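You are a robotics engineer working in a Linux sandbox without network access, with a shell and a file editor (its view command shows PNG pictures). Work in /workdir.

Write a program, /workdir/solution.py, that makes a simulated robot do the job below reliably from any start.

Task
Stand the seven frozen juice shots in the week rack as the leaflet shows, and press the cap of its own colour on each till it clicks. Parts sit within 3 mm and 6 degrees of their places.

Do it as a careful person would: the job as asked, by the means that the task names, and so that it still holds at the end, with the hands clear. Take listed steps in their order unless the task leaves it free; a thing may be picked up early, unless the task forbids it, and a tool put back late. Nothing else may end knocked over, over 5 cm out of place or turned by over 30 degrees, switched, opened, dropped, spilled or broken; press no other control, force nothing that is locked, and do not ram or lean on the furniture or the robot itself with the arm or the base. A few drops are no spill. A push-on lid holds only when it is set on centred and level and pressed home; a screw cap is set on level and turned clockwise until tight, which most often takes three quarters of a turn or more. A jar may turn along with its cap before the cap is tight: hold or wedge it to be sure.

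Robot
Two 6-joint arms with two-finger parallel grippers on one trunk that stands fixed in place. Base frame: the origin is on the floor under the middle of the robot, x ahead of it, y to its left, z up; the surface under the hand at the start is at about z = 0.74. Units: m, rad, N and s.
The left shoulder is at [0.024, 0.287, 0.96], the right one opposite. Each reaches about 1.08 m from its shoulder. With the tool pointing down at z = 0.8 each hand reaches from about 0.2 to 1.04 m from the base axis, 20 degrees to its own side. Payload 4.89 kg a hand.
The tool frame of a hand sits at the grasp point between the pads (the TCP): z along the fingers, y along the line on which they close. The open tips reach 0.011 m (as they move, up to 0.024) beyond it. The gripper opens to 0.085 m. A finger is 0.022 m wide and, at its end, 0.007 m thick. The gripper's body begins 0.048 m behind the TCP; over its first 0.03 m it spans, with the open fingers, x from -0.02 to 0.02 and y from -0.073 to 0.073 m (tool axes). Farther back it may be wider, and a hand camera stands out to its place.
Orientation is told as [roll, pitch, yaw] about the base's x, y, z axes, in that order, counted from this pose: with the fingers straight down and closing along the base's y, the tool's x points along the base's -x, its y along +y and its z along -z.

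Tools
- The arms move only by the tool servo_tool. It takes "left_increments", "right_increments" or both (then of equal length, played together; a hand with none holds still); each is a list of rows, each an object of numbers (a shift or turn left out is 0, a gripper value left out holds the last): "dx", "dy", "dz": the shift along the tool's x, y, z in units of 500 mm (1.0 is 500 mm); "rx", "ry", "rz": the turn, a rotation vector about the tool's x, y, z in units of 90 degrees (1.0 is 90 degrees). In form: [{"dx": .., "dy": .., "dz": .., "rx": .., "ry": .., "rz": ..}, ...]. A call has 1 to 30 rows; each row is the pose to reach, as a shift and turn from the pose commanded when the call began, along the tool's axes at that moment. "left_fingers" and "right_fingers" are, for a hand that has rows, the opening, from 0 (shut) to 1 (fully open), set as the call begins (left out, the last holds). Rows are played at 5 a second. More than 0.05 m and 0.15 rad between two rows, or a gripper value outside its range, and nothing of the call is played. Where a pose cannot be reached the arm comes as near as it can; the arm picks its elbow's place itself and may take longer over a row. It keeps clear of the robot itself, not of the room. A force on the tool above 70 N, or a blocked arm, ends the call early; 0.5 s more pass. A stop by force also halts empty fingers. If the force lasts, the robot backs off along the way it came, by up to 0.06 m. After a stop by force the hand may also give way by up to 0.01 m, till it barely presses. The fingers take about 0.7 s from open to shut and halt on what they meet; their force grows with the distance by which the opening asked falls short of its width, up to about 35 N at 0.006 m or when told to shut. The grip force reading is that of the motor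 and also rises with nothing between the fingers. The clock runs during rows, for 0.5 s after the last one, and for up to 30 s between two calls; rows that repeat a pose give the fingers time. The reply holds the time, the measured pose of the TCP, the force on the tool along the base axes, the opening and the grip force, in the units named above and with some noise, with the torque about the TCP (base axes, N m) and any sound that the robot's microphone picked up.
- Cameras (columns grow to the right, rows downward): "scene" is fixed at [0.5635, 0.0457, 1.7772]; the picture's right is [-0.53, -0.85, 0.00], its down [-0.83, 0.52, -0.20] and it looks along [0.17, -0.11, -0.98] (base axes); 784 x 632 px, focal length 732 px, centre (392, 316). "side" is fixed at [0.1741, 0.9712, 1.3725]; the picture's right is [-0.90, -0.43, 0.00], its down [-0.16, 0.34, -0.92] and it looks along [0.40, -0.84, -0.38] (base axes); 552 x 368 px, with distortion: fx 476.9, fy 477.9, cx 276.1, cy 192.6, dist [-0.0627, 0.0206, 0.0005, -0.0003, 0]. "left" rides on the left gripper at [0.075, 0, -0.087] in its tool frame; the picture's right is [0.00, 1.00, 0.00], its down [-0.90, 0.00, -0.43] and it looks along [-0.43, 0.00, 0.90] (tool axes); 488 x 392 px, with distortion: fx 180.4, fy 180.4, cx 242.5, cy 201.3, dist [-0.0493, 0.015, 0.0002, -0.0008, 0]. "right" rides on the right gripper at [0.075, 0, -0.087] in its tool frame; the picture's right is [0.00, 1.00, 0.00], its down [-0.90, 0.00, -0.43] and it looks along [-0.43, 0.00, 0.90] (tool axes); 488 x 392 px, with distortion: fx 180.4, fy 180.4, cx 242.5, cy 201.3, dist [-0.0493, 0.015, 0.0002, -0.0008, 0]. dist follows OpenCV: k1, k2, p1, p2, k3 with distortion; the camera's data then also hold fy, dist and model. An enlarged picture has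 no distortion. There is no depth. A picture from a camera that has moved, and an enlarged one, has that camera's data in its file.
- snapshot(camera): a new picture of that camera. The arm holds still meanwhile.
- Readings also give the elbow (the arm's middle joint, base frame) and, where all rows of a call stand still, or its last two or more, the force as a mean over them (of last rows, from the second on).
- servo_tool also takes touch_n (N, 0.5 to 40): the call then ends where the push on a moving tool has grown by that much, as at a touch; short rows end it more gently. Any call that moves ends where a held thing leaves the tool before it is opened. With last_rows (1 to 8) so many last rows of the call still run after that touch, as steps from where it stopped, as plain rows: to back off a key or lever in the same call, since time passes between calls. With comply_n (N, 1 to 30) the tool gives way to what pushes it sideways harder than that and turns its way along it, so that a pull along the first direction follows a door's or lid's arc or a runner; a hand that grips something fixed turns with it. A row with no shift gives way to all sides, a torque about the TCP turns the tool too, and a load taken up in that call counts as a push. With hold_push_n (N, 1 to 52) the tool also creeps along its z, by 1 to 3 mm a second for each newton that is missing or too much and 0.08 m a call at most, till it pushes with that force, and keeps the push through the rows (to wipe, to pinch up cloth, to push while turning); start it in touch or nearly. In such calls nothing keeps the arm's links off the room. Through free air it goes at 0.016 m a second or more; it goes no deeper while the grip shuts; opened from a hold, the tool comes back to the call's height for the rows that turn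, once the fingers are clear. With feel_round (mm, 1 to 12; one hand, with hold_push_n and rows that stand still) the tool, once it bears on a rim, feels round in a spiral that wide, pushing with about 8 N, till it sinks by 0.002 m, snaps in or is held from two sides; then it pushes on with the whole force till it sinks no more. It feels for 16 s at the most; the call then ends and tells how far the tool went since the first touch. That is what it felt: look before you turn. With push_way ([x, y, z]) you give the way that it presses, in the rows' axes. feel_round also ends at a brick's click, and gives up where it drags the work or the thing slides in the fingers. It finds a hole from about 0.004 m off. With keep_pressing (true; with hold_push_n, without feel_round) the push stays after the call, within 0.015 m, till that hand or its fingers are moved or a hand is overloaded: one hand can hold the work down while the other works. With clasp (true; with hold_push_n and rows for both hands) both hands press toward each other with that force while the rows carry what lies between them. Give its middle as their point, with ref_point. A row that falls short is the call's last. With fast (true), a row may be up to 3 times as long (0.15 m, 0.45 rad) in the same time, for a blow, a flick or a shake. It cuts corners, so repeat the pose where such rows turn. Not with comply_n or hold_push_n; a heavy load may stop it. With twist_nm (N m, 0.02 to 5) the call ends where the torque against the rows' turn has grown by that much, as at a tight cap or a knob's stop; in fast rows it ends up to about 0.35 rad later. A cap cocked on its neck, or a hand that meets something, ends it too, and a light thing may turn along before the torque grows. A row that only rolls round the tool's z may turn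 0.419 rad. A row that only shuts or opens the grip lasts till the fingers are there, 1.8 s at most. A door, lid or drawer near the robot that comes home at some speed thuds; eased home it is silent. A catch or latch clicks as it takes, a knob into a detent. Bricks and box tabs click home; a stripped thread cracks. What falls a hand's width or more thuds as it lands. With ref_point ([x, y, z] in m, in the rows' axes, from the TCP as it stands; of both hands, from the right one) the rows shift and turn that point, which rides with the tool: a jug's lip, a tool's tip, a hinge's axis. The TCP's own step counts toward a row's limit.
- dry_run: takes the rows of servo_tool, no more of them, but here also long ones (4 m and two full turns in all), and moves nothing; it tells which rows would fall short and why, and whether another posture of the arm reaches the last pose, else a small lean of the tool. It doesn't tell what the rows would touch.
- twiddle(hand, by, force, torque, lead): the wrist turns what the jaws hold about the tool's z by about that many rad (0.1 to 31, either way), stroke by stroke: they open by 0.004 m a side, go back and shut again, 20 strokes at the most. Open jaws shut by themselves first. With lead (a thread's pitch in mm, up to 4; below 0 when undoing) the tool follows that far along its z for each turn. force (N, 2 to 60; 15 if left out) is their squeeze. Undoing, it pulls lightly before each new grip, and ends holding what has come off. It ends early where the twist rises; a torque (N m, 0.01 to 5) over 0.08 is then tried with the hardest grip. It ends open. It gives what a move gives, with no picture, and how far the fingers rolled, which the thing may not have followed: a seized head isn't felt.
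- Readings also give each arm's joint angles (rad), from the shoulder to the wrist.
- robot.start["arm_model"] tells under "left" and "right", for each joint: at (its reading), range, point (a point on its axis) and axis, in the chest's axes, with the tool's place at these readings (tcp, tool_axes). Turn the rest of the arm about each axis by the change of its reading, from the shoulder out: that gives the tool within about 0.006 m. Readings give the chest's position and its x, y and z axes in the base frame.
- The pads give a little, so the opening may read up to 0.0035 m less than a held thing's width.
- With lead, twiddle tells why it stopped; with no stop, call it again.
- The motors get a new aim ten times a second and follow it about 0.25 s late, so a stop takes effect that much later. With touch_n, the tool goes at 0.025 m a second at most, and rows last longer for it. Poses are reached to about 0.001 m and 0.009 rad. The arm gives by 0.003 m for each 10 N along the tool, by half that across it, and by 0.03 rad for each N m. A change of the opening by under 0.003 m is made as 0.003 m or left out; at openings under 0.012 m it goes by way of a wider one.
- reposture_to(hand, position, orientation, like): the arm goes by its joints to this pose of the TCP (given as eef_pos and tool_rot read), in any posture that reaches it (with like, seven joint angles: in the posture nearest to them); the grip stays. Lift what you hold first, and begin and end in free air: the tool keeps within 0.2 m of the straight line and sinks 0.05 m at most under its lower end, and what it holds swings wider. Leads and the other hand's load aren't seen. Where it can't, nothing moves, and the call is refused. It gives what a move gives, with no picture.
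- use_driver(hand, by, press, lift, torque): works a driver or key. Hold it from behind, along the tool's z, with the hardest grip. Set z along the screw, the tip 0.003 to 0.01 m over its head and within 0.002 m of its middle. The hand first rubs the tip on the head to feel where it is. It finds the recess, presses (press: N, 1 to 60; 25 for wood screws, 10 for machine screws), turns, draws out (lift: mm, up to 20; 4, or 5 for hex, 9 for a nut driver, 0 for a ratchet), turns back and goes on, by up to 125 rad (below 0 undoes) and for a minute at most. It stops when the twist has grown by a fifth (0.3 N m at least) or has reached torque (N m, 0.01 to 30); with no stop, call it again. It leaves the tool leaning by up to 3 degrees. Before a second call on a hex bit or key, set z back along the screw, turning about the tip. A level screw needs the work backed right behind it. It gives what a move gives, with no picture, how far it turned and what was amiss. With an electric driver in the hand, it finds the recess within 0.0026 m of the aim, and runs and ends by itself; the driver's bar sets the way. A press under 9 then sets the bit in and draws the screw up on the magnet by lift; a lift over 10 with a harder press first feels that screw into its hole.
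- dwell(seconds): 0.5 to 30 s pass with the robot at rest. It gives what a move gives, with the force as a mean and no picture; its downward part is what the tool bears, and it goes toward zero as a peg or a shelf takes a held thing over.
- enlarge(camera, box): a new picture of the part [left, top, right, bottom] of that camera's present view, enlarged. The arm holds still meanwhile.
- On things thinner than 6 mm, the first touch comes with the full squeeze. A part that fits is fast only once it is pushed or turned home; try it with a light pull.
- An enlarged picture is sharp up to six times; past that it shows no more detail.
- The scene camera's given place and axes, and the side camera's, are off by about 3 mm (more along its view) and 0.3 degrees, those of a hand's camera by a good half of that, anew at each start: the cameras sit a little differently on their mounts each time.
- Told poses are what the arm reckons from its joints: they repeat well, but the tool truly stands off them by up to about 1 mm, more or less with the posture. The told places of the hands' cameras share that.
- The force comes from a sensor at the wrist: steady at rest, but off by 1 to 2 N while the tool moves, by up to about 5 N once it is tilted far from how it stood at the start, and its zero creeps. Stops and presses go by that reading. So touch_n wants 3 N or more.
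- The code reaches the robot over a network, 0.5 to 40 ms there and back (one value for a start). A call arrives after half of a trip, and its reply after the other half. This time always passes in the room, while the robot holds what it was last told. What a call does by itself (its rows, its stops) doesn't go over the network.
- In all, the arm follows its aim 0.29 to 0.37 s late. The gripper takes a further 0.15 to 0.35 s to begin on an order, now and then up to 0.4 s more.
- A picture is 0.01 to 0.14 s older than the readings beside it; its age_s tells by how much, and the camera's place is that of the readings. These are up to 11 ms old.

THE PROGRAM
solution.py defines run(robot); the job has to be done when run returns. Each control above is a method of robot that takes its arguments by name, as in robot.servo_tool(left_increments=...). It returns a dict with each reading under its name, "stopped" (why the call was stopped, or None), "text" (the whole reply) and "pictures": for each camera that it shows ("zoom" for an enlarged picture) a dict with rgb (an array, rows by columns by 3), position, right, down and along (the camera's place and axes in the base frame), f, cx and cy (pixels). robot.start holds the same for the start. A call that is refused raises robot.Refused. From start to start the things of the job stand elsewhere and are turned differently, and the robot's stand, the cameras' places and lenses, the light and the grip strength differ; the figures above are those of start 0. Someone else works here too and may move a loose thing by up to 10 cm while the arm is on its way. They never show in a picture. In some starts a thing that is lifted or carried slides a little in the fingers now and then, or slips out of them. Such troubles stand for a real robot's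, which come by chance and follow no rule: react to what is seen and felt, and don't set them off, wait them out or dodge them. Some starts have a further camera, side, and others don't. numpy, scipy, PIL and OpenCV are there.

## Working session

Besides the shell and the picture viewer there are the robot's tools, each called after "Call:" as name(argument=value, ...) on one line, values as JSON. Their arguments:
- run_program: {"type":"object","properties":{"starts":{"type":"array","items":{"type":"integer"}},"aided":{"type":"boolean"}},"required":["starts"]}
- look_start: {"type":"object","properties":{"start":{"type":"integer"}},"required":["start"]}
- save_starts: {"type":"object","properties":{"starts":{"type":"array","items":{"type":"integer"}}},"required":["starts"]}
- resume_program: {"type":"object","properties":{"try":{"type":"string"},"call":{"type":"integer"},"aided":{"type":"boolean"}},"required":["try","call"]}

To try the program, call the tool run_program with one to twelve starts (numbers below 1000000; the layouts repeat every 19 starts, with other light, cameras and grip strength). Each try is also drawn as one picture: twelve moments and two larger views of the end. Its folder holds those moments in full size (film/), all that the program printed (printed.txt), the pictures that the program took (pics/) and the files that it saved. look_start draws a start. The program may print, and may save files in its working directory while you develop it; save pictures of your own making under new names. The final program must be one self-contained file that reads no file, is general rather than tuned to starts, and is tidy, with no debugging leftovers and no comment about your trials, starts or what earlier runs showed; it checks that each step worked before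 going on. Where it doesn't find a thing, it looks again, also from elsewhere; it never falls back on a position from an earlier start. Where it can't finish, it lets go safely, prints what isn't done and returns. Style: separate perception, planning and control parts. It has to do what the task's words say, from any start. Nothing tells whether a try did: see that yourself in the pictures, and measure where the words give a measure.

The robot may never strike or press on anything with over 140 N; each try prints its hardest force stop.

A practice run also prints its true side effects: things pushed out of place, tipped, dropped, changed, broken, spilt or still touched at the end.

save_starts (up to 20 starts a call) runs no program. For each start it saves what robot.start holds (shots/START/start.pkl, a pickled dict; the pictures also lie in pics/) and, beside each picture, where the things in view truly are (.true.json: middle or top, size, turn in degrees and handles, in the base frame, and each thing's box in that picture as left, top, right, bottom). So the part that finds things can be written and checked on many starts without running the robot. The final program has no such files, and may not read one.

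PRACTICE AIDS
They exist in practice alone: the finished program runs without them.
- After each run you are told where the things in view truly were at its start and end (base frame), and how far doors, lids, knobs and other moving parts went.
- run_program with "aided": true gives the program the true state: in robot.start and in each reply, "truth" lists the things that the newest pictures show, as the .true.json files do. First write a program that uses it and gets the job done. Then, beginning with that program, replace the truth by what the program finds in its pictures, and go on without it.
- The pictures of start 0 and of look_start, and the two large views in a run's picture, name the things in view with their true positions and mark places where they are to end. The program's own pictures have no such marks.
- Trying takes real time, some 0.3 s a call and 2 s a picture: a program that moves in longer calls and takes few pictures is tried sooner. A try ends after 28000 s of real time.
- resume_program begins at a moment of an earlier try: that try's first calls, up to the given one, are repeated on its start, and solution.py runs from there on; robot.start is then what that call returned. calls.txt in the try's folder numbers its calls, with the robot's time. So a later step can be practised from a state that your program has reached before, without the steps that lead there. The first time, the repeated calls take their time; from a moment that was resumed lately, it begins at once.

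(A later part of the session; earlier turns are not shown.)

Call:
run_program(starts=[212,213,214,215,216,217,218,224,300,301,302,303], aided=false)

```text
start 212: the program ran to its end; ended at 856 s after 399 calls; force stops 0; side effects: none; picture: runs/022_start212/film.png
truly, at the start (base frame, m): week rack middle [0.868, -0.09, 0.755], turned -87.0 degrees; ginger shot bottle middle [0.718, -0.125, 0.781], turned 76.0 degrees; kale shot bottle middle [0.629, -0.153, 0.781], turned -110.0 degrees; beet shot bottle middle [0.612, 0.162, 0.781], turned 121.0 degrees; carrot shot bottle middle [0.789, 0.129, 0.781], turned 158.0 degrees; coconut shot bottle middle [0.87, 0.161, 0.781], turned 12.0 degrees; berry shot bottle middle [0.952, 0.209, 0.781], turned -67.0 degrees; melon shot bottle middle [0.576, -0.048, 0.781], turned -89.0 degrees; yellow bottle cap middle [0.73, -0.217, 0.748], turned 18.0 degrees; green bottle cap middle [0.744, -0.361, 0.748], turned 123.0 degrees; purple bottle cap middle [0.711, -0.07, 0.748], turned 6.0 degrees; orange bottle cap middle [0.939, -0.367, 0.748], turned 132.0 degrees; white bottle cap middle [0.731, -0.283, 0.748], turned 109.0 degrees; red bottle cap middle [0.84, -0.403, 0.748], turned 164.0 degrees; pink bottle cap middle [0.841, -0.283, 0.748], turned 13.0 degrees; hopper middle [0.715, 0.34, 0.766], turned -90.0 degrees
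truly, at the end (base frame, m): week rack middle [0.868, -0.09, 0.755], turned -87.0 degrees; ginger shot bottle middle [0.9, 0.002, 0.789], turned -88.0 degrees; kale shot bottle middle [0.902, -0.059, 0.789], turned -87.0 degrees; beet shot bottle middle [0.904, -0.118, 0.789], turned -87.0 degrees; carrot shot bottle middle [0.908, -0.179, 0.789], turned -89.0 degrees; coconut shot bottle middle [0.842, -0.031, 0.789], turned -88.0 degrees; berry shot bottle middle [0.845, -0.092, 0.789], turned -88.0 degrees; melon shot bottle middle [0.847, -0.151, 0.789], turned -89.0 degrees; yellow bottle cap middle [0.9, 0.002, 0.825], turned 19.0 degrees; green bottle cap middle [0.902, -0.059, 0.825], turned 138.0 degrees; purple bottle cap middle [0.904, -0.118, 0.825], turned 7.0 degrees; orange bottle cap middle [0.908, -0.179, 0.825], turned 147.0 degrees; white bottle cap middle [0.842, -0.031, 0.825], turned 109.0 degrees; red bottle cap middle [0.845, -0.092, 0.825], turned -111.0 degrees; pink bottle cap middle [0.847, -0.151, 0.825], turned 14.0 degrees; spout stopper middle [0.695, 0.442, 0.752], turned -90.0 degrees
green bottle: it slipped out of the fingers
purple bottle: its label does not face the front
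All seven shots stand in the rack with their caps on.

start 213: the program ran to its end; ended at 857 s after 388 calls; force stops 0; side effects: none; picture: runs/022_start213/film.png
truly, at the start (base frame, m): week rack middle [0.843, 0.012, 0.755], turned -91.0 degrees; ginger shot bottle middle [0.645, 0.122, 0.781], turned 122.0 degrees; kale shot bottle middle [0.7, -0.074, 0.781], turned 110.0 degrees; beet shot bottle middle [0.729, 0.001, 0.781], turned 12.0 degrees; carrot shot bottle middle [0.886, 0.26, 0.781], turned 118.0 degrees; coconut shot bottle middle [0.729, 0.069, 0.781], turned -179.0 degrees; berry shot bottle middle [0.586, 0.252, 0.781], turned 56.0 degrees; melon shot bottle middle [0.98, 0.158, 0.781], turned -18.0 degrees; yellow bottle cap middle [0.84, -0.199, 0.748], turned 107.0 degrees; green bottle cap middle [0.609, -0.119, 0.748], turned 116.0 degrees; purple bottle cap middle [0.81, 0.226, 0.748], turned -78.0 degrees; orange bottle cap middle [0.887, -0.394, 0.748], turned 55.0 degrees; white bottle cap middle [0.698, -0.167, 0.748], turned -51.0 degrees; red bottle cap middle [0.734, -0.236, 0.748], turned 135.0 degrees; pink bottle cap middle [0.73, -0.382, 0.748], turned -46.0 degrees; hopper middle [0.715, 0.44, 0.766], turned -90.0 degrees
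truly, at the end (base frame, m): week rack middle [0.843, 0.012, 0.755], turned -91.0 degrees; ginger shot bottle middle [0.88, 0.102, 0.789], turned -90.0 degrees; kale shot bottle middle [0.879, 0.042, 0.789], turned -91.0 degrees; beet shot bottle middle [0.878, -0.017, 0.789], turned -90.0 degrees; carrot shot bottle middle [0.877, -0.077, 0.789], turned -90.0 degrees; coconut shot bottle middle [0.82, 0.074, 0.789], turned -91.0 degrees; berry shot bottle middle [0.82, 0.012, 0.789], turned -89.0 degrees; melon shot bottle middle [0.818, -0.047, 0.789], turned -80.0 degrees; yellow bottle cap middle [0.88, 0.102, 0.825], turned 107.0 degrees; green bottle cap middle [0.879, 0.042, 0.825], turned 115.0 degrees; purple bottle cap middle [0.878, -0.017, 0.825], turned -78.0 degrees; orange bottle cap middle [0.877, -0.077, 0.825], turned 120.0 degrees; white bottle cap middle [0.82, 0.074, 0.825], turned -51.0 degrees; red bottle cap middle [0.82, 0.012, 0.825], turned 135.0 degrees; pink bottle cap middle [0.818, -0.047, 0.825], turned -6.0 degrees; hopper middle [0.715, 0.44, 0.766], turned -90.0 degrees
orange bottle: it slipped out of the fingers
All seven shots stand in the rack with their caps on.

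start 214: the program ran to its end; ended at 804 s after 397 calls; force stops 0; side effects: none; picture: runs/022_start214/film.png
truly, at the start (base frame, m): week rack middle [0.781, -0.029, 0.755], turned -89.0 degrees; ginger shot bottle middle [0.542, -0.08, 0.781], turned 53.0 degrees; kale shot bottle middle [0.472, 0.106, 0.781], turned 86.0 degrees; beet shot bottle middle [0.639, -0.01, 0.781], turned 24.0 degrees; carrot shot bottle middle [0.676, 0.174, 0.781], turned -50.0 degrees; coconut shot bottle middle [0.56, 0.096, 0.781], turned 147.0 degrees; berry shot bottle middle [0.839, 0.283, 0.781], turned 125.0 degrees; melon shot bottle middle [0.587, 0.173, 0.781], turned 73.0 degrees; yellow bottle cap middle [0.622, -0.2, 0.748], turned 92.0 degrees; green bottle cap middle [0.542, -0.364, 0.748], turned -91.0 degrees; purple bottle cap middle [0.69, -0.213, 0.748], turned 116.0 degrees; orange bottle cap middle [0.745, -0.299, 0.748], turned 109.0 degrees; white bottle cap middle [0.743, -0.443, 0.748], turned -146.0 degrees; red bottle cap middle [0.851, -0.377, 0.748], turned 117.0 degrees; pink bottle cap middle [0.663, -0.09, 0.748], turned -127.0 degrees; pulp cup middle [0.74, 0.318, 0.793], turned -90.0 degrees
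truly, at the end (base frame, m): week rack middle [0.782, -0.029, 0.755], turned -90.0 degrees; ginger shot bottle middle [0.816, 0.062, 0.789], turned -89.0 degrees; kale shot bottle middle [0.817, 0.001, 0.789], turned -89.0 degrees; beet shot bottle middle [0.818, -0.059, 0.789], turned -89.0 degrees; carrot shot bottle middle [0.817, -0.118, 0.789], turned -91.0 degrees; coconut shot bottle middle [0.758, 0.032, 0.789], turned -88.0 degrees; berry shot bottle middle [0.757, -0.028, 0.789], turned -89.0 degrees; melon shot bottle middle [0.759, -0.088, 0.789], turned -88.0 degrees; yellow bottle cap middle [0.816, 0.062, 0.825], turned 92.0 degrees; green bottle cap middle [0.817, 0.001, 0.825], turned -91.0 degrees; purple bottle cap middle [0.818, -0.059, 0.825], turned 117.0 degrees; orange bottle cap middle [0.817, -0.118, 0.825], turned 109.0 degrees; white bottle cap middle [0.758, 0.032, 0.825], turned -47.0 degrees; red bottle cap middle [0.757, -0.028, 0.825], turned 163.0 degrees; pink bottle cap middle [0.759, -0.088, 0.825], turned -124.0 degrees; hopper middle [0.615, 0.39, 0.766], turned -90.0 degrees
yellow bottle: its label does not face the front
red bottle: it slipped out of the fingers
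pink cap: it is not where it should be
All seven shots stand in the rack with their caps on.

start 215: the program ran to its end; ended at 825 s after 386 calls; force stops 0; side effects: none; picture: runs/022_start215/film.png
truly, at the start (base frame, m): week rack middle [0.904, -0.112, 0.755], turned -81.0 degrees; ginger shot bottle middle [0.701, -0.023, 0.781], turned 143.0 degrees; kale shot bottle middle [0.856, 0.223, 0.781], turned 171.0 degrees; beet shot bottle middle [0.913, 0.14, 0.781], turned -42.0 degrees; carrot shot bottle middle [0.997, 0.179, 0.781], turned 158.0 degrees; coconut shot bottle middle [0.664, 0.062, 0.781], turned -152.0 degrees; berry shot bottle middle [0.794, 0.255, 0.781], turned 168.0 degrees; melon shot bottle middle [0.783, 0.197, 0.781], turned 161.0 degrees; yellow bottle cap middle [0.875, -0.386, 0.748], turned -114.0 degrees; green bottle cap middle [0.671, -0.156, 0.748], turned 42.0 degrees; purple bottle cap middle [0.887, -0.3, 0.748], turned 125.0 degrees; orange bottle cap middle [0.748, -0.102, 0.748], turned -177.0 degrees; white bottle cap middle [0.61, -0.162, 0.748], turned 109.0 degrees; red bottle cap middle [0.784, 0.018, 0.748], turned -167.0 degrees; pink bottle cap middle [0.664, -0.095, 0.748], turned 177.0 degrees; hopper middle [0.765, 0.39, 0.766], turned -90.0 degrees
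truly, at the end (base frame, m): week rack middle [0.904, -0.112, 0.755], turned -81.0 degrees; ginger shot bottle middle [0.926, -0.017, 0.789], turned -81.0 degrees; kale shot bottle middle [0.935, -0.076, 0.789], turned -81.0 degrees; beet shot bottle middle [0.944, -0.136, 0.789], turned -81.0 degrees; carrot shot bottle middle [0.952, -0.196, 0.789], turned -82.0 degrees; coconut shot bottle middle [0.872, -0.056, 0.789], turned -80.0 degrees; berry shot bottle middle [0.881, -0.116, 0.789], turned -81.0 degrees; melon shot bottle middle [0.89, -0.174, 0.789], turned -82.0 degrees; yellow bottle cap middle [0.926, -0.017, 0.825], turned -85.0 degrees; green bottle cap middle [0.935, -0.076, 0.825], turned 32.0 degrees; purple bottle cap middle [0.944, -0.136, 0.825], turned 125.0 degrees; orange bottle cap middle [0.952, -0.196, 0.825], turned 179.0 degrees; white bottle cap middle [0.872, -0.056, 0.825], turned 109.0 degrees; red bottle cap middle [0.881, -0.116, 0.825], turned -167.0 degrees; pink bottle cap middle [0.89, -0.174, 0.825], turned 176.0 degrees; spout stopper middle [0.745, 0.492, 0.752], turned -90.0 degrees
All seven shots stand in the rack with their caps on.

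start 216: the program ran to its end; ended at 646 s after 319 calls; force stops 0; side effects: none; picture: runs/022_start216/film.png
truly, at the start (base frame, m): week rack middle [0.762, -0.048, 0.755], turned -91.0 degrees; ginger shot bottle middle [0.623, 0.175, 0.781], turned 28.0 degrees; kale shot bottle middle [0.736, 0.198, 0.781], turned 166.0 degrees; beet shot bottle middle [0.625, 0.043, 0.781], turned -40.0 degrees; carrot shot bottle middle [0.754, 0.122, 0.781], turned -21.0 degrees; coconut shot bottle middle [0.488, 0.115, 0.781], turned -36.0 degrees; berry shot bottle middle [0.753, 0.267, 0.781], turned -123.0 degrees; melon shot bottle middle [0.624, -0.165, 0.781], turned 151.0 degrees; yellow bottle cap middle [0.469, -0.06, 0.748], turned 42.0 degrees; green bottle cap middle [0.8, -0.22, 0.748], turned 138.0 degrees; purple bottle cap middle [0.659, -0.27, 0.748], turned -28.0 degrees; orange bottle cap middle [0.739, -0.31, 0.748], turned -84.0 degrees; white bottle cap middle [0.732, -0.259, 0.748], turned -175.0 degrees; red bottle cap middle [0.556, 0.13, 0.748], turned -33.0 degrees; pink bottle cap middle [0.55, -0.09, 0.748], turned -2.0 degrees; pulp cup middle [0.74, 0.368, 0.793], turned -90.0 degrees
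truly, at the end (base frame, m): week rack middle [0.762, -0.048, 0.755], turned -91.0 degrees; ginger shot bottle middle [0.797, 0.042, 0.789], turned -91.0 degrees; kale shot bottle middle [0.797, -0.018, 0.789], turned -91.0 degrees; beet shot bottle middle [0.795, -0.078, 0.789], turned -91.0 degrees; carrot shot bottle middle [0.796, -0.137, 0.789], turned -89.0 degrees; coconut shot bottle middle [0.737, 0.013, 0.789], turned -89.0 degrees; berry shot bottle middle [0.738, -0.047, 0.789], turned -89.0 degrees; melon shot bottle middle [0.738, -0.108, 0.789], turned -89.0 degrees; yellow bottle cap middle [0.797, 0.042, 0.825], turned 41.0 degrees; green bottle cap middle [0.797, -0.018, 0.825], turned 127.0 degrees; purple bottle cap middle [0.795, -0.078, 0.825], turned -28.0 degrees; orange bottle cap middle [0.796, -0.137, 0.825], turned -118.0 degrees; white bottle cap middle [0.737, 0.013, 0.825], turned -175.0 degrees; red bottle cap middle [0.738, -0.047, 0.825], turned -33.0 degrees; pink bottle cap middle [0.738, -0.108, 0.825], turned -2.0 degrees; hopper middle [0.615, 0.44, 0.766], turned -90.0 degrees
All seven shots stand in the rack with their caps on.

start 217: the program ran to its end; ended at 686 s after 340 calls; force stops 0; side effects: none; picture: runs/022_start217/film.png
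truly, at the start (base frame, m): week rack middle [0.782, -0.108, 0.755], turned -87.0 degrees; ginger shot bottle middle [0.92, 0.231, 0.781], turned -154.0 degrees; kale shot bottle middle [0.705, 0.07, 0.781], turned 4.0 degrees; beet shot bottle middle [0.512, 0.029, 0.781], turned 142.0 degrees; carrot shot bottle middle [0.779, 0.223, 0.781], turned -107.0 degrees; coconut shot bottle middle [0.667, -0.202, 0.781], turned 142.0 degrees; berry shot bottle middle [0.476, 0.182, 0.781], turned 47.0 degrees; melon shot bottle middle [0.618, 0.062, 0.781], turned 151.0 degrees; yellow bottle cap middle [0.446, -0.147, 0.748], turned 144.0 degrees; green bottle cap middle [0.898, -0.34, 0.748], turned -169.0 degrees; purple bottle cap middle [0.649, -0.372, 0.748], turned 59.0 degrees; orange bottle cap middle [0.669, -0.319, 0.748], turned 100.0 degrees; white bottle cap middle [0.57, -0.129, 0.748], turned 86.0 degrees; red bottle cap middle [0.53, -0.238, 0.748], turned 149.0 degrees; pink bottle cap middle [0.65, -0.12, 0.748], turned -120.0 degrees; pulp cup middle [0.74, 0.318, 0.793], turned -90.0 degrees
truly, at the end (base frame, m): week rack middle [0.782, -0.108, 0.755], turned -87.0 degrees; ginger shot bottle middle [0.813, -0.017, 0.789], turned -88.0 degrees; kale shot bottle middle [0.815, -0.075, 0.789], turned -87.0 degrees; beet shot bottle middle [0.818, -0.135, 0.789], turned -87.0 degrees; carrot shot bottle middle [0.822, -0.196, 0.789], turned -88.0 degrees; coconut shot bottle middle [0.755, -0.05, 0.789], turned -84.0 degrees; berry shot bottle middle [0.758, -0.109, 0.789], turned -88.0 degrees; melon shot bottle middle [0.761, -0.17, 0.789], turned -87.0 degrees; yellow bottle cap middle [0.813, -0.017, 0.825], turned 144.0 degrees; green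 bottle cap middle [0.815, -0.075, 0.825], turned -90.0 degrees; purple bottle cap middle [0.818, -0.135, 0.825], turned 59.0 degrees; orange bottle cap middle [0.822, -0.196, 0.825], turned 99.0 degrees; white bottle cap middle [0.755, -0.05, 0.825], turned 84.0 degrees; red bottle cap middle [0.758, -0.109, 0.825], turned 149.0 degrees; pink bottle cap middle [0.761, -0.17, 0.825], turned -120.0 degrees; hopper middle [0.615, 0.39, 0.766], turned -90.0 degrees
All seven shots stand in the rack with their caps on.

start 218: the program ran to its end; ended at 756 s after 354 calls; force stops 0; side effects: none; picture: runs/022_start218/film.png
truly, at the start (base frame, m): week rack middle [0.823, -0.018, 0.755], turned -88.0 degrees; ginger shot bottle middle [0.776, 0.299, 0.781], turned 101.0 degrees; kale shot bottle middle [0.605, -0.287, 0.781], turned -32.0 degrees; beet shot bottle middle [0.614, 0.281, 0.781], turned 71.0 degrees; carrot shot bottle middle [0.616, -0.064, 0.781], turned 40.0 degrees; coconut shot bottle middle [0.688, 0.224, 0.781], turned 22.0 degrees; berry shot bottle middle [0.75, 0.163, 0.781], turned 156.0 degrees; melon shot bottle middle [0.664, 0.037, 0.781], turned 146.0 degrees; yellow bottle cap middle [0.846, -0.366, 0.748], turned 76.0 degrees; green bottle cap middle [0.59, 0.064, 0.748], turned 5.0 degrees; purple bottle cap middle [0.668, 0.15, 0.748], turned -12.0 degrees; orange bottle cap middle [0.758, -0.231, 0.748], turned 5.0 degrees; white bottle cap middle [0.731, -0.32, 0.748], turned -108.0 degrees; red bottle cap middle [0.642, -0.132, 0.748], turned -2.0 degrees; pink bottle cap middle [0.7, -0.122, 0.748], turned -50.0 degrees; pulp cup middle [0.79, 0.368, 0.793], turned -90.0 degrees
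truly, at the end (base frame, m): week rack middle [0.823, -0.018, 0.755], turned -88.0 degrees; ginger shot bottle middle [0.854, 0.073, 0.789], turned -88.0 degrees; kale shot bottle middle [0.856, 0.013, 0.789], turned -88.0 degrees; beet shot bottle middle [0.859, -0.048, 0.789], turned -88.0 degrees; carrot shot bottle middle [0.861, -0.107, 0.789], turned -87.0 degrees; coconut shot bottle middle [0.798, 0.041, 0.789], turned -88.0 degrees; berry shot bottle middle [0.8, -0.018, 0.789], turned -88.0 degrees; melon shot bottle middle [0.802, -0.078, 0.789], turned -88.0 degrees; yellow bottle cap middle [0.854, 0.073, 0.825], turned 105.0 degrees; green bottle cap middle [0.856, 0.013, 0.825], turned 5.0 degrees; purple bottle cap middle [0.859, -0.048, 0.825], turned -13.0 degrees; orange bottle cap middle [0.861, -0.107, 0.825], turned 5.0 degrees; white bottle cap middle [0.798, 0.041, 0.825], turned -108.0 degrees; red bottle cap middle [0.8, -0.018, 0.825], turned -5.0 degrees; pink bottle cap middle [0.802, -0.078, 0.825], turned -50.0 degrees; hopper middle [0.665, 0.44, 0.766], turned -90.0 degrees
red cap: it is not where it should be
All seven shots stand in the rack with their caps on.

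start 224: the program ran to its end; ended at 814 s after 390 calls; force stops 0; side effects: none; picture: runs/022_start224/film.png
truly, at the start (base frame, m): week rack middle [0.716, -0.107, 0.755], turned 92.0 degrees; ginger shot bottle middle [0.688, 0.127, 0.781], turned 86.0 degrees; kale shot bottle middle [0.575, 0.011, 0.781], turned -124.0 degrees; beet shot bottle middle [0.705, 0.214, 0.781], turned -133.0 degrees; carrot shot bottle middle [0.58, -0.076, 0.781], turned 130.0 degrees; coconut shot bottle middle [0.515, 0.14, 0.781], turned -3.0 degrees; berry shot bottle middle [0.884, 0.225, 0.781], turned -135.0 degrees; melon shot bottle middle [0.635, 0.213, 0.781], turned -55.0 degrees; yellow bottle cap middle [0.692, -0.296, 0.748], turned -139.0 degrees; green bottle cap middle [0.445, -0.272, 0.748], turned 146.0 degrees; purple bottle cap middle [0.516, -0.223, 0.748], turned 113.0 degrees; orange bottle cap middle [0.635, -0.436, 0.748], turned -4.0 degrees; white bottle cap middle [0.548, -0.152, 0.748], turned 63.0 degrees; red bottle cap middle [0.504, -0.082, 0.748], turned -171.0 degrees; pink bottle cap middle [0.603, -0.313, 0.748], turned 25.0 degrees; pulp cup middle [0.69, 0.318, 0.793], turned -90.0 degrees
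truly, at the end (base frame, m): week rack middle [0.717, -0.107, 0.755], turned 92.0 degrees; ginger shot bottle middle [0.686, -0.197, 0.789], turned 90.0 degrees; kale shot bottle middle [0.682, -0.138, 0.789], turned 92.0 degrees; beet shot bottle middle [0.682, -0.079, 0.789], turned 93.0 degrees; carrot shot bottle middle [0.68, -0.018, 0.789], turned 89.0 degrees; coconut shot bottle middle [0.743, -0.167, 0.789], turned 88.0 degrees; berry shot bottle middle [0.741, -0.105, 0.789], turned 90.0 degrees; melon shot bottle middle [0.738, -0.046, 0.789], turned 92.0 degrees; yellow bottle cap middle [0.686, -0.197, 0.825], turned -139.0 degrees; green bottle cap middle [0.682, -0.138, 0.825], turned 146.0 degrees; purple bottle cap middle [0.682, -0.079, 0.825], turned 113.0 degrees; orange bottle cap middle [0.68, -0.018, 0.825], turned 81.0 degrees; white bottle cap middle [0.743, -0.167, 0.825], turned 63.0 degrees; red bottle cap middle [0.741, -0.105, 0.825], turned -173.0 degrees; pink bottle cap middle [0.738, -0.046, 0.825], turned 25.0 degrees; hopper middle [0.565, 0.39, 0.766], turned -90.0 degrees
red bottle: its label does not face the front
red cap: it is not where it should be
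All seven shots stand in the rack with their caps on.

start 300: the program ran to its end; ended at 715 s after 350 calls; force stops 0; side effects: none; picture: runs/022_start300/film.png
truly, at the start (base frame, m): week rack middle [0.716, -0.106, 0.755], turned 92.0 degrees; ginger shot bottle middle [0.688, 0.128, 0.781], turned 86.0 degrees; kale shot bottle middle [0.575, 0.012, 0.781], turned -124.0 degrees; beet shot bottle middle [0.704, 0.215, 0.781], turned -133.0 degrees; carrot shot bottle middle [0.58, -0.076, 0.781], turned 130.0 degrees; coconut shot bottle middle [0.515, 0.141, 0.781], turned -2.0 degrees; berry shot bottle middle [0.884, 0.226, 0.781], turned -135.0 degrees; melon shot bottle middle [0.635, 0.213, 0.781], turned -55.0 degrees; yellow bottle cap middle [0.692, -0.296, 0.748], turned -139.0 degrees; green bottle cap middle [0.445, -0.272, 0.748], turned 146.0 degrees; purple bottle cap middle [0.516, -0.222, 0.748], turned 113.0 degrees; orange bottle cap middle [0.636, -0.436, 0.748], turned -4.0 degrees; white bottle cap middle [0.548, -0.152, 0.748], turned 63.0 degrees; red bottle cap middle [0.504, -0.082, 0.748], turned -171.0 degrees; pink bottle cap middle [0.603, -0.313, 0.748], turned 25.0 degrees; pulp cup middle [0.69, 0.318, 0.793], turned -90.0 degrees
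truly, at the end (base frame, m): week rack middle [0.717, -0.106, 0.755], turned 92.0 degrees; ginger shot bottle middle [0.684, -0.198, 0.789], turned 92.0 degrees; kale shot bottle middle [0.684, -0.138, 0.789], turned 93.0 degrees; beet shot bottle middle [0.68, -0.078, 0.789], turned 93.0 degrees; carrot shot bottle middle [0.678, -0.018, 0.789], turned 92.0 degrees; coconut shot bottle middle [0.742, -0.165, 0.789], turned 88.0 degrees; berry shot bottle middle [0.74, -0.107, 0.789], turned 92.0 degrees; melon shot bottle middle [0.738, -0.045, 0.789], turned 92.0 degrees; yellow bottle cap middle [0.684, -0.198, 0.825], turned -144.0 degrees; green bottle cap middle [0.684, -0.138, 0.825], turned 146.0 degrees; purple bottle cap middle [0.68, -0.078, 0.825], turned 114.0 degrees; orange bottle cap middle [0.678, -0.018, 0.825], turned 81.0 degrees; white bottle cap middle [0.742, -0.165, 0.825], turned 63.0 degrees; red bottle cap middle [0.74, -0.107, 0.825], turned -171.0 degrees; pink bottle cap middle [0.738, -0.045, 0.825], turned 25.0 degrees; hopper middle [0.565, 0.39, 0.766], turned -90.0 degrees
yellow cap: it is not where it should be
All seven shots stand in the rack with their caps on.

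start 301: the program ran to its end; ended at 995 s after 450 calls; force stops 0; side effects: none; picture: runs/022_start301/film.png
truly, at the start (base frame, m): week rack middle [0.832, -0.016, 0.755], turned -92.0 degrees; ginger shot bottle middle [0.638, 0.039, 0.781], turned 73.0 degrees; kale shot bottle middle [0.49, 0.187, 0.781], turned 101.0 degrees; beet shot bottle middle [0.777, 0.145, 0.781], turned 94.0 degrees; carrot shot bottle middle [0.557, 0.035, 0.781], turned -26.0 degrees; coconut shot bottle middle [0.846, 0.207, 0.781], turned 105.0 degrees; berry shot bottle middle [0.947, 0.247, 0.781], turned -49.0 degrees; melon shot bottle middle [0.631, 0.182, 0.781], turned 158.0 degrees; yellow bottle cap middle [0.857, -0.183, 0.748], turned 29.0 degrees; green bottle cap middle [0.68, -0.23, 0.748], turned 48.0 degrees; purple bottle cap middle [0.599, -0.329, 0.748], turned 28.0 degrees; orange bottle cap middle [0.665, -0.134, 0.748], turned -159.0 degrees; white bottle cap middle [0.611, -0.213, 0.748], turned 13.0 degrees; red bottle cap middle [0.733, -0.085, 0.748], turned -89.0 degrees; pink bottle cap middle [0.783, -0.188, 0.748], turned -160.0 degrees; hopper middle [0.665, 0.44, 0.766], turned -90.0 degrees
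truly, at the end (base frame, m): week rack middle [0.832, -0.016, 0.755], turned -92.0 degrees; ginger shot bottle middle [0.87, 0.072, 0.789], turned -92.0 degrees; kale shot bottle middle [0.868, 0.014, 0.789], turned -93.0 degrees; beet shot bottle middle [0.865, -0.047, 0.789], turned -93.0 degrees; carrot shot bottle middle [0.863, -0.107, 0.789], turned -92.0 degrees; coconut shot bottle middle [0.81, 0.045, 0.789], turned -91.0 degrees; berry shot bottle middle [0.808, -0.016, 0.789], turned -92.0 degrees; melon shot bottle middle [0.806, -0.074, 0.789], turned -94.0 degrees; yellow bottle cap middle [0.87, 0.072, 0.825], turned 15.0 degrees; green bottle cap middle [0.868, 0.014, 0.825], turned 48.0 degrees; purple bottle cap middle [0.865, -0.047, 0.825], turned 36.0 degrees; orange bottle cap middle [0.863, -0.107, 0.825], turned -159.0 degrees; white bottle cap middle [0.81, 0.045, 0.825], turned 14.0 degrees; red bottle cap middle [0.808, -0.016, 0.825], turned -74.0 degrees; pink bottle cap middle [0.806, -0.074, 0.825], turned -169.0 degrees; hopper middle [0.665, 0.44, 0.766], turned -90.0 degrees
yellow bottle: its label does not face the front
purple cap: it slipped out of the fingers
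purple cap: there is no clear way to it
purple cap: there is no clear way to it
purple cap: there is no clear way to it
purple cap: it is not where it should be
All seven shots stand in the rack with their caps on.

start 302: the program ran to its end; ended at 755 s after 374 calls; force stops 0; side effects: none; picture: runs/022_start302/film.png
truly, at the start (base frame, m): week rack middle [0.81, -0.02, 0.755], turned -90.0 degrees; ginger shot bottle middle [0.805, 0.214, 0.781], turned 93.0 degrees; kale shot bottle middle [0.839, -0.225, 0.781], turned 139.0 degrees; beet shot bottle middle [0.851, 0.155, 0.781], turned 6.0 degrees; carrot shot bottle middle [0.68, 0.207, 0.781], turned -93.0 degrees; coconut shot bottle middle [0.571, 0.047, 0.781], turned -64.0 degrees; berry shot bottle middle [0.718, 0.295, 0.781], turned 76.0 degrees; melon shot bottle middle [0.635, 0.082, 0.781], turned 74.0 degrees; yellow bottle cap middle [0.668, -0.004, 0.748], turned -143.0 degrees; green bottle cap middle [0.601, -0.06, 0.748], turned -161.0 degrees; purple bottle cap middle [0.792, -0.325, 0.748], turned 23.0 degrees; orange bottle cap middle [0.717, -0.194, 0.748], turned -22.0 degrees; white bottle cap middle [0.706, -0.128, 0.748], turned 52.0 degrees; red bottle cap middle [0.698, 0.074, 0.748], turned 71.0 degrees; pink bottle cap middle [0.618, -0.276, 0.748], turned -37.0 degrees; pulp cup middle [0.79, 0.368, 0.793], turned -90.0 degrees
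truly, at the end (base frame, m): week rack middle [0.809, -0.022, 0.755], turned -90.0 degrees; ginger shot bottle middle [0.844, 0.067, 0.789], turned -90.0 degrees; kale shot bottle middle [0.845, 0.007, 0.789], turned -87.0 degrees; beet shot bottle middle [0.844, -0.053, 0.789], turned -88.0 degrees; carrot shot bottle middle [0.845, -0.111, 0.789], turned -92.0 degrees; coconut shot bottle middle [0.785, 0.038, 0.789], turned -91.0 degrees; berry shot bottle middle [0.785, -0.023, 0.789], turned -90.0 degrees; melon shot bottle middle [0.785, -0.082, 0.789], turned -92.0 degrees; yellow bottle cap middle [0.844, 0.067, 0.825], turned -138.0 degrees; green bottle cap middle [0.845, 0.007, 0.825], turned -161.0 degrees; purple bottle cap middle [0.844, -0.053, 0.825], turned 23.0 degrees; orange bottle cap middle [0.845, -0.111, 0.825], turned -27.0 degrees; white bottle cap middle [0.785, 0.038, 0.825], turned 52.0 degrees; red bottle cap middle [0.785, -0.023, 0.825], turned 71.0 degrees; pink bottle cap middle [0.785, -0.082, 0.825], turned -36.0 degrees; hopper middle [0.665, 0.44, 0.766], turned -90.0 degrees
green bottle: its label does not face the front
All seven shots stand in the rack with their caps on.

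start 303: the program ran to its end; ended at 953 s after 458 calls; force stops 0; side effects: none; picture: runs/022_start303/film.png
truly, at the start (base frame, m): week rack middle [0.783, -0.02, 0.755], turned -93.0 degrees; ginger shot bottle middle [0.45, 0.055, 0.781], turned -12.0 degrees; kale shot bottle middle [0.617, -0.25, 0.781], turned 17.0 degrees; beet shot bottle middle [0.937, 0.244, 0.781], turned 104.0 degrees; carrot shot bottle middle [0.689, 0.274, 0.781], turned -96.0 degrees; coconut shot bottle middle [0.576, 0.159, 0.781], turned 89.0 degrees; berry shot bottle middle [0.797, 0.201, 0.781], turned 165.0 degrees; melon shot bottle middle [0.587, 0.29, 0.781], turned 125.0 degrees; yellow bottle cap middle [0.725, -0.354, 0.748], turned -141.0 degrees; green bottle cap middle [0.688, -0.202, 0.748], turned 38.0 degrees; purple bottle cap middle [0.612, 0.044, 0.748], turned 19.0 degrees; orange bottle cap middle [0.501, -0.017, 0.748], turned -175.0 degrees; white bottle cap middle [0.501, -0.216, 0.748], turned 0.0 degrees; red bottle cap middle [0.665, -0.073, 0.748], turned 167.0 degrees; pink bottle cap middle [0.763, -0.246, 0.748], turned -77.0 degrees; pulp cup middle [0.74, 0.368, 0.793], turned -90.0 degrees
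truly, at the end (base frame, m): week rack middle [0.783, -0.02, 0.755], turned -93.0 degrees; ginger shot bottle middle [0.823, 0.069, 0.789], turned -92.0 degrees; kale shot bottle middle [0.818, 0.009, 0.789], turned -94.0 degrees; beet shot bottle middle [0.816, -0.051, 0.789], turned -93.0 degrees; carrot shot bottle middle [0.812, -0.111, 0.789], turned -94.0 degrees; coconut shot bottle middle [0.761, 0.041, 0.789], turned -92.0 degrees; berry shot bottle middle [0.759, -0.019, 0.789], turned -93.0 degrees; melon shot bottle middle [0.754, -0.078, 0.789], turned -91.0 degrees; yellow bottle cap middle [0.823, 0.069, 0.825], turned -126.0 degrees; green bottle cap middle [0.818, 0.009, 0.825], turned 34.0 degrees; purple bottle cap middle [0.816, -0.051, 0.825], turned 19.0 degrees; orange bottle cap middle [0.812, -0.111, 0.825], turned -175.0 degrees; white bottle cap middle [0.761, 0.041, 0.825], turned 0.0 degrees; red bottle cap middle [0.759, -0.019, 0.825], turned 167.0 degrees; pink bottle cap middle [0.754, -0.078, 0.825], turned -73.0 degrees; hopper middle [0.615, 0.44, 0.766], turned -90.0 degrees
green bottle: it slipped out of the fingers
green bottle: it slipped out of the fingers
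green bottle: it slipped out of the fingers
pink bottle: its label does not face the front
pink bottle: it is not where it should be
All seven shots stand in the rack with their caps on.
```

```bash
cd /workdir && cmp solution.py final.py && wc -l dev/p*.py && ls runs | tail -30 && cat runs/022_start213/printed.txt
```

```text
   184 dev/p1_const.py
   854 dev/p2_see.py
   477 dev/p2a.py
   456 dev/p3_plan.py
   116 dev/p4_ctrl.py
   428 dev/p5_job.py
    37 dev/plan_test.py
  2552 total
017_start209
017_start210
017_start211
018_start201
018_start205
018_start211
019_start201
019_start204
019_start205
019_start209
020_start201
020_start204
020_start205
020_start209
021_start201
021_start204
021_start205
021_start209
022_start212
022_start213
022_start214
022_start215
022_start216
022_start217
022_start218
022_start224
022_start300
022_start301
022_start302
022_start303
orange bottle: it slipped out of the fingers
All seven shots stand in the rack with their caps on.
```

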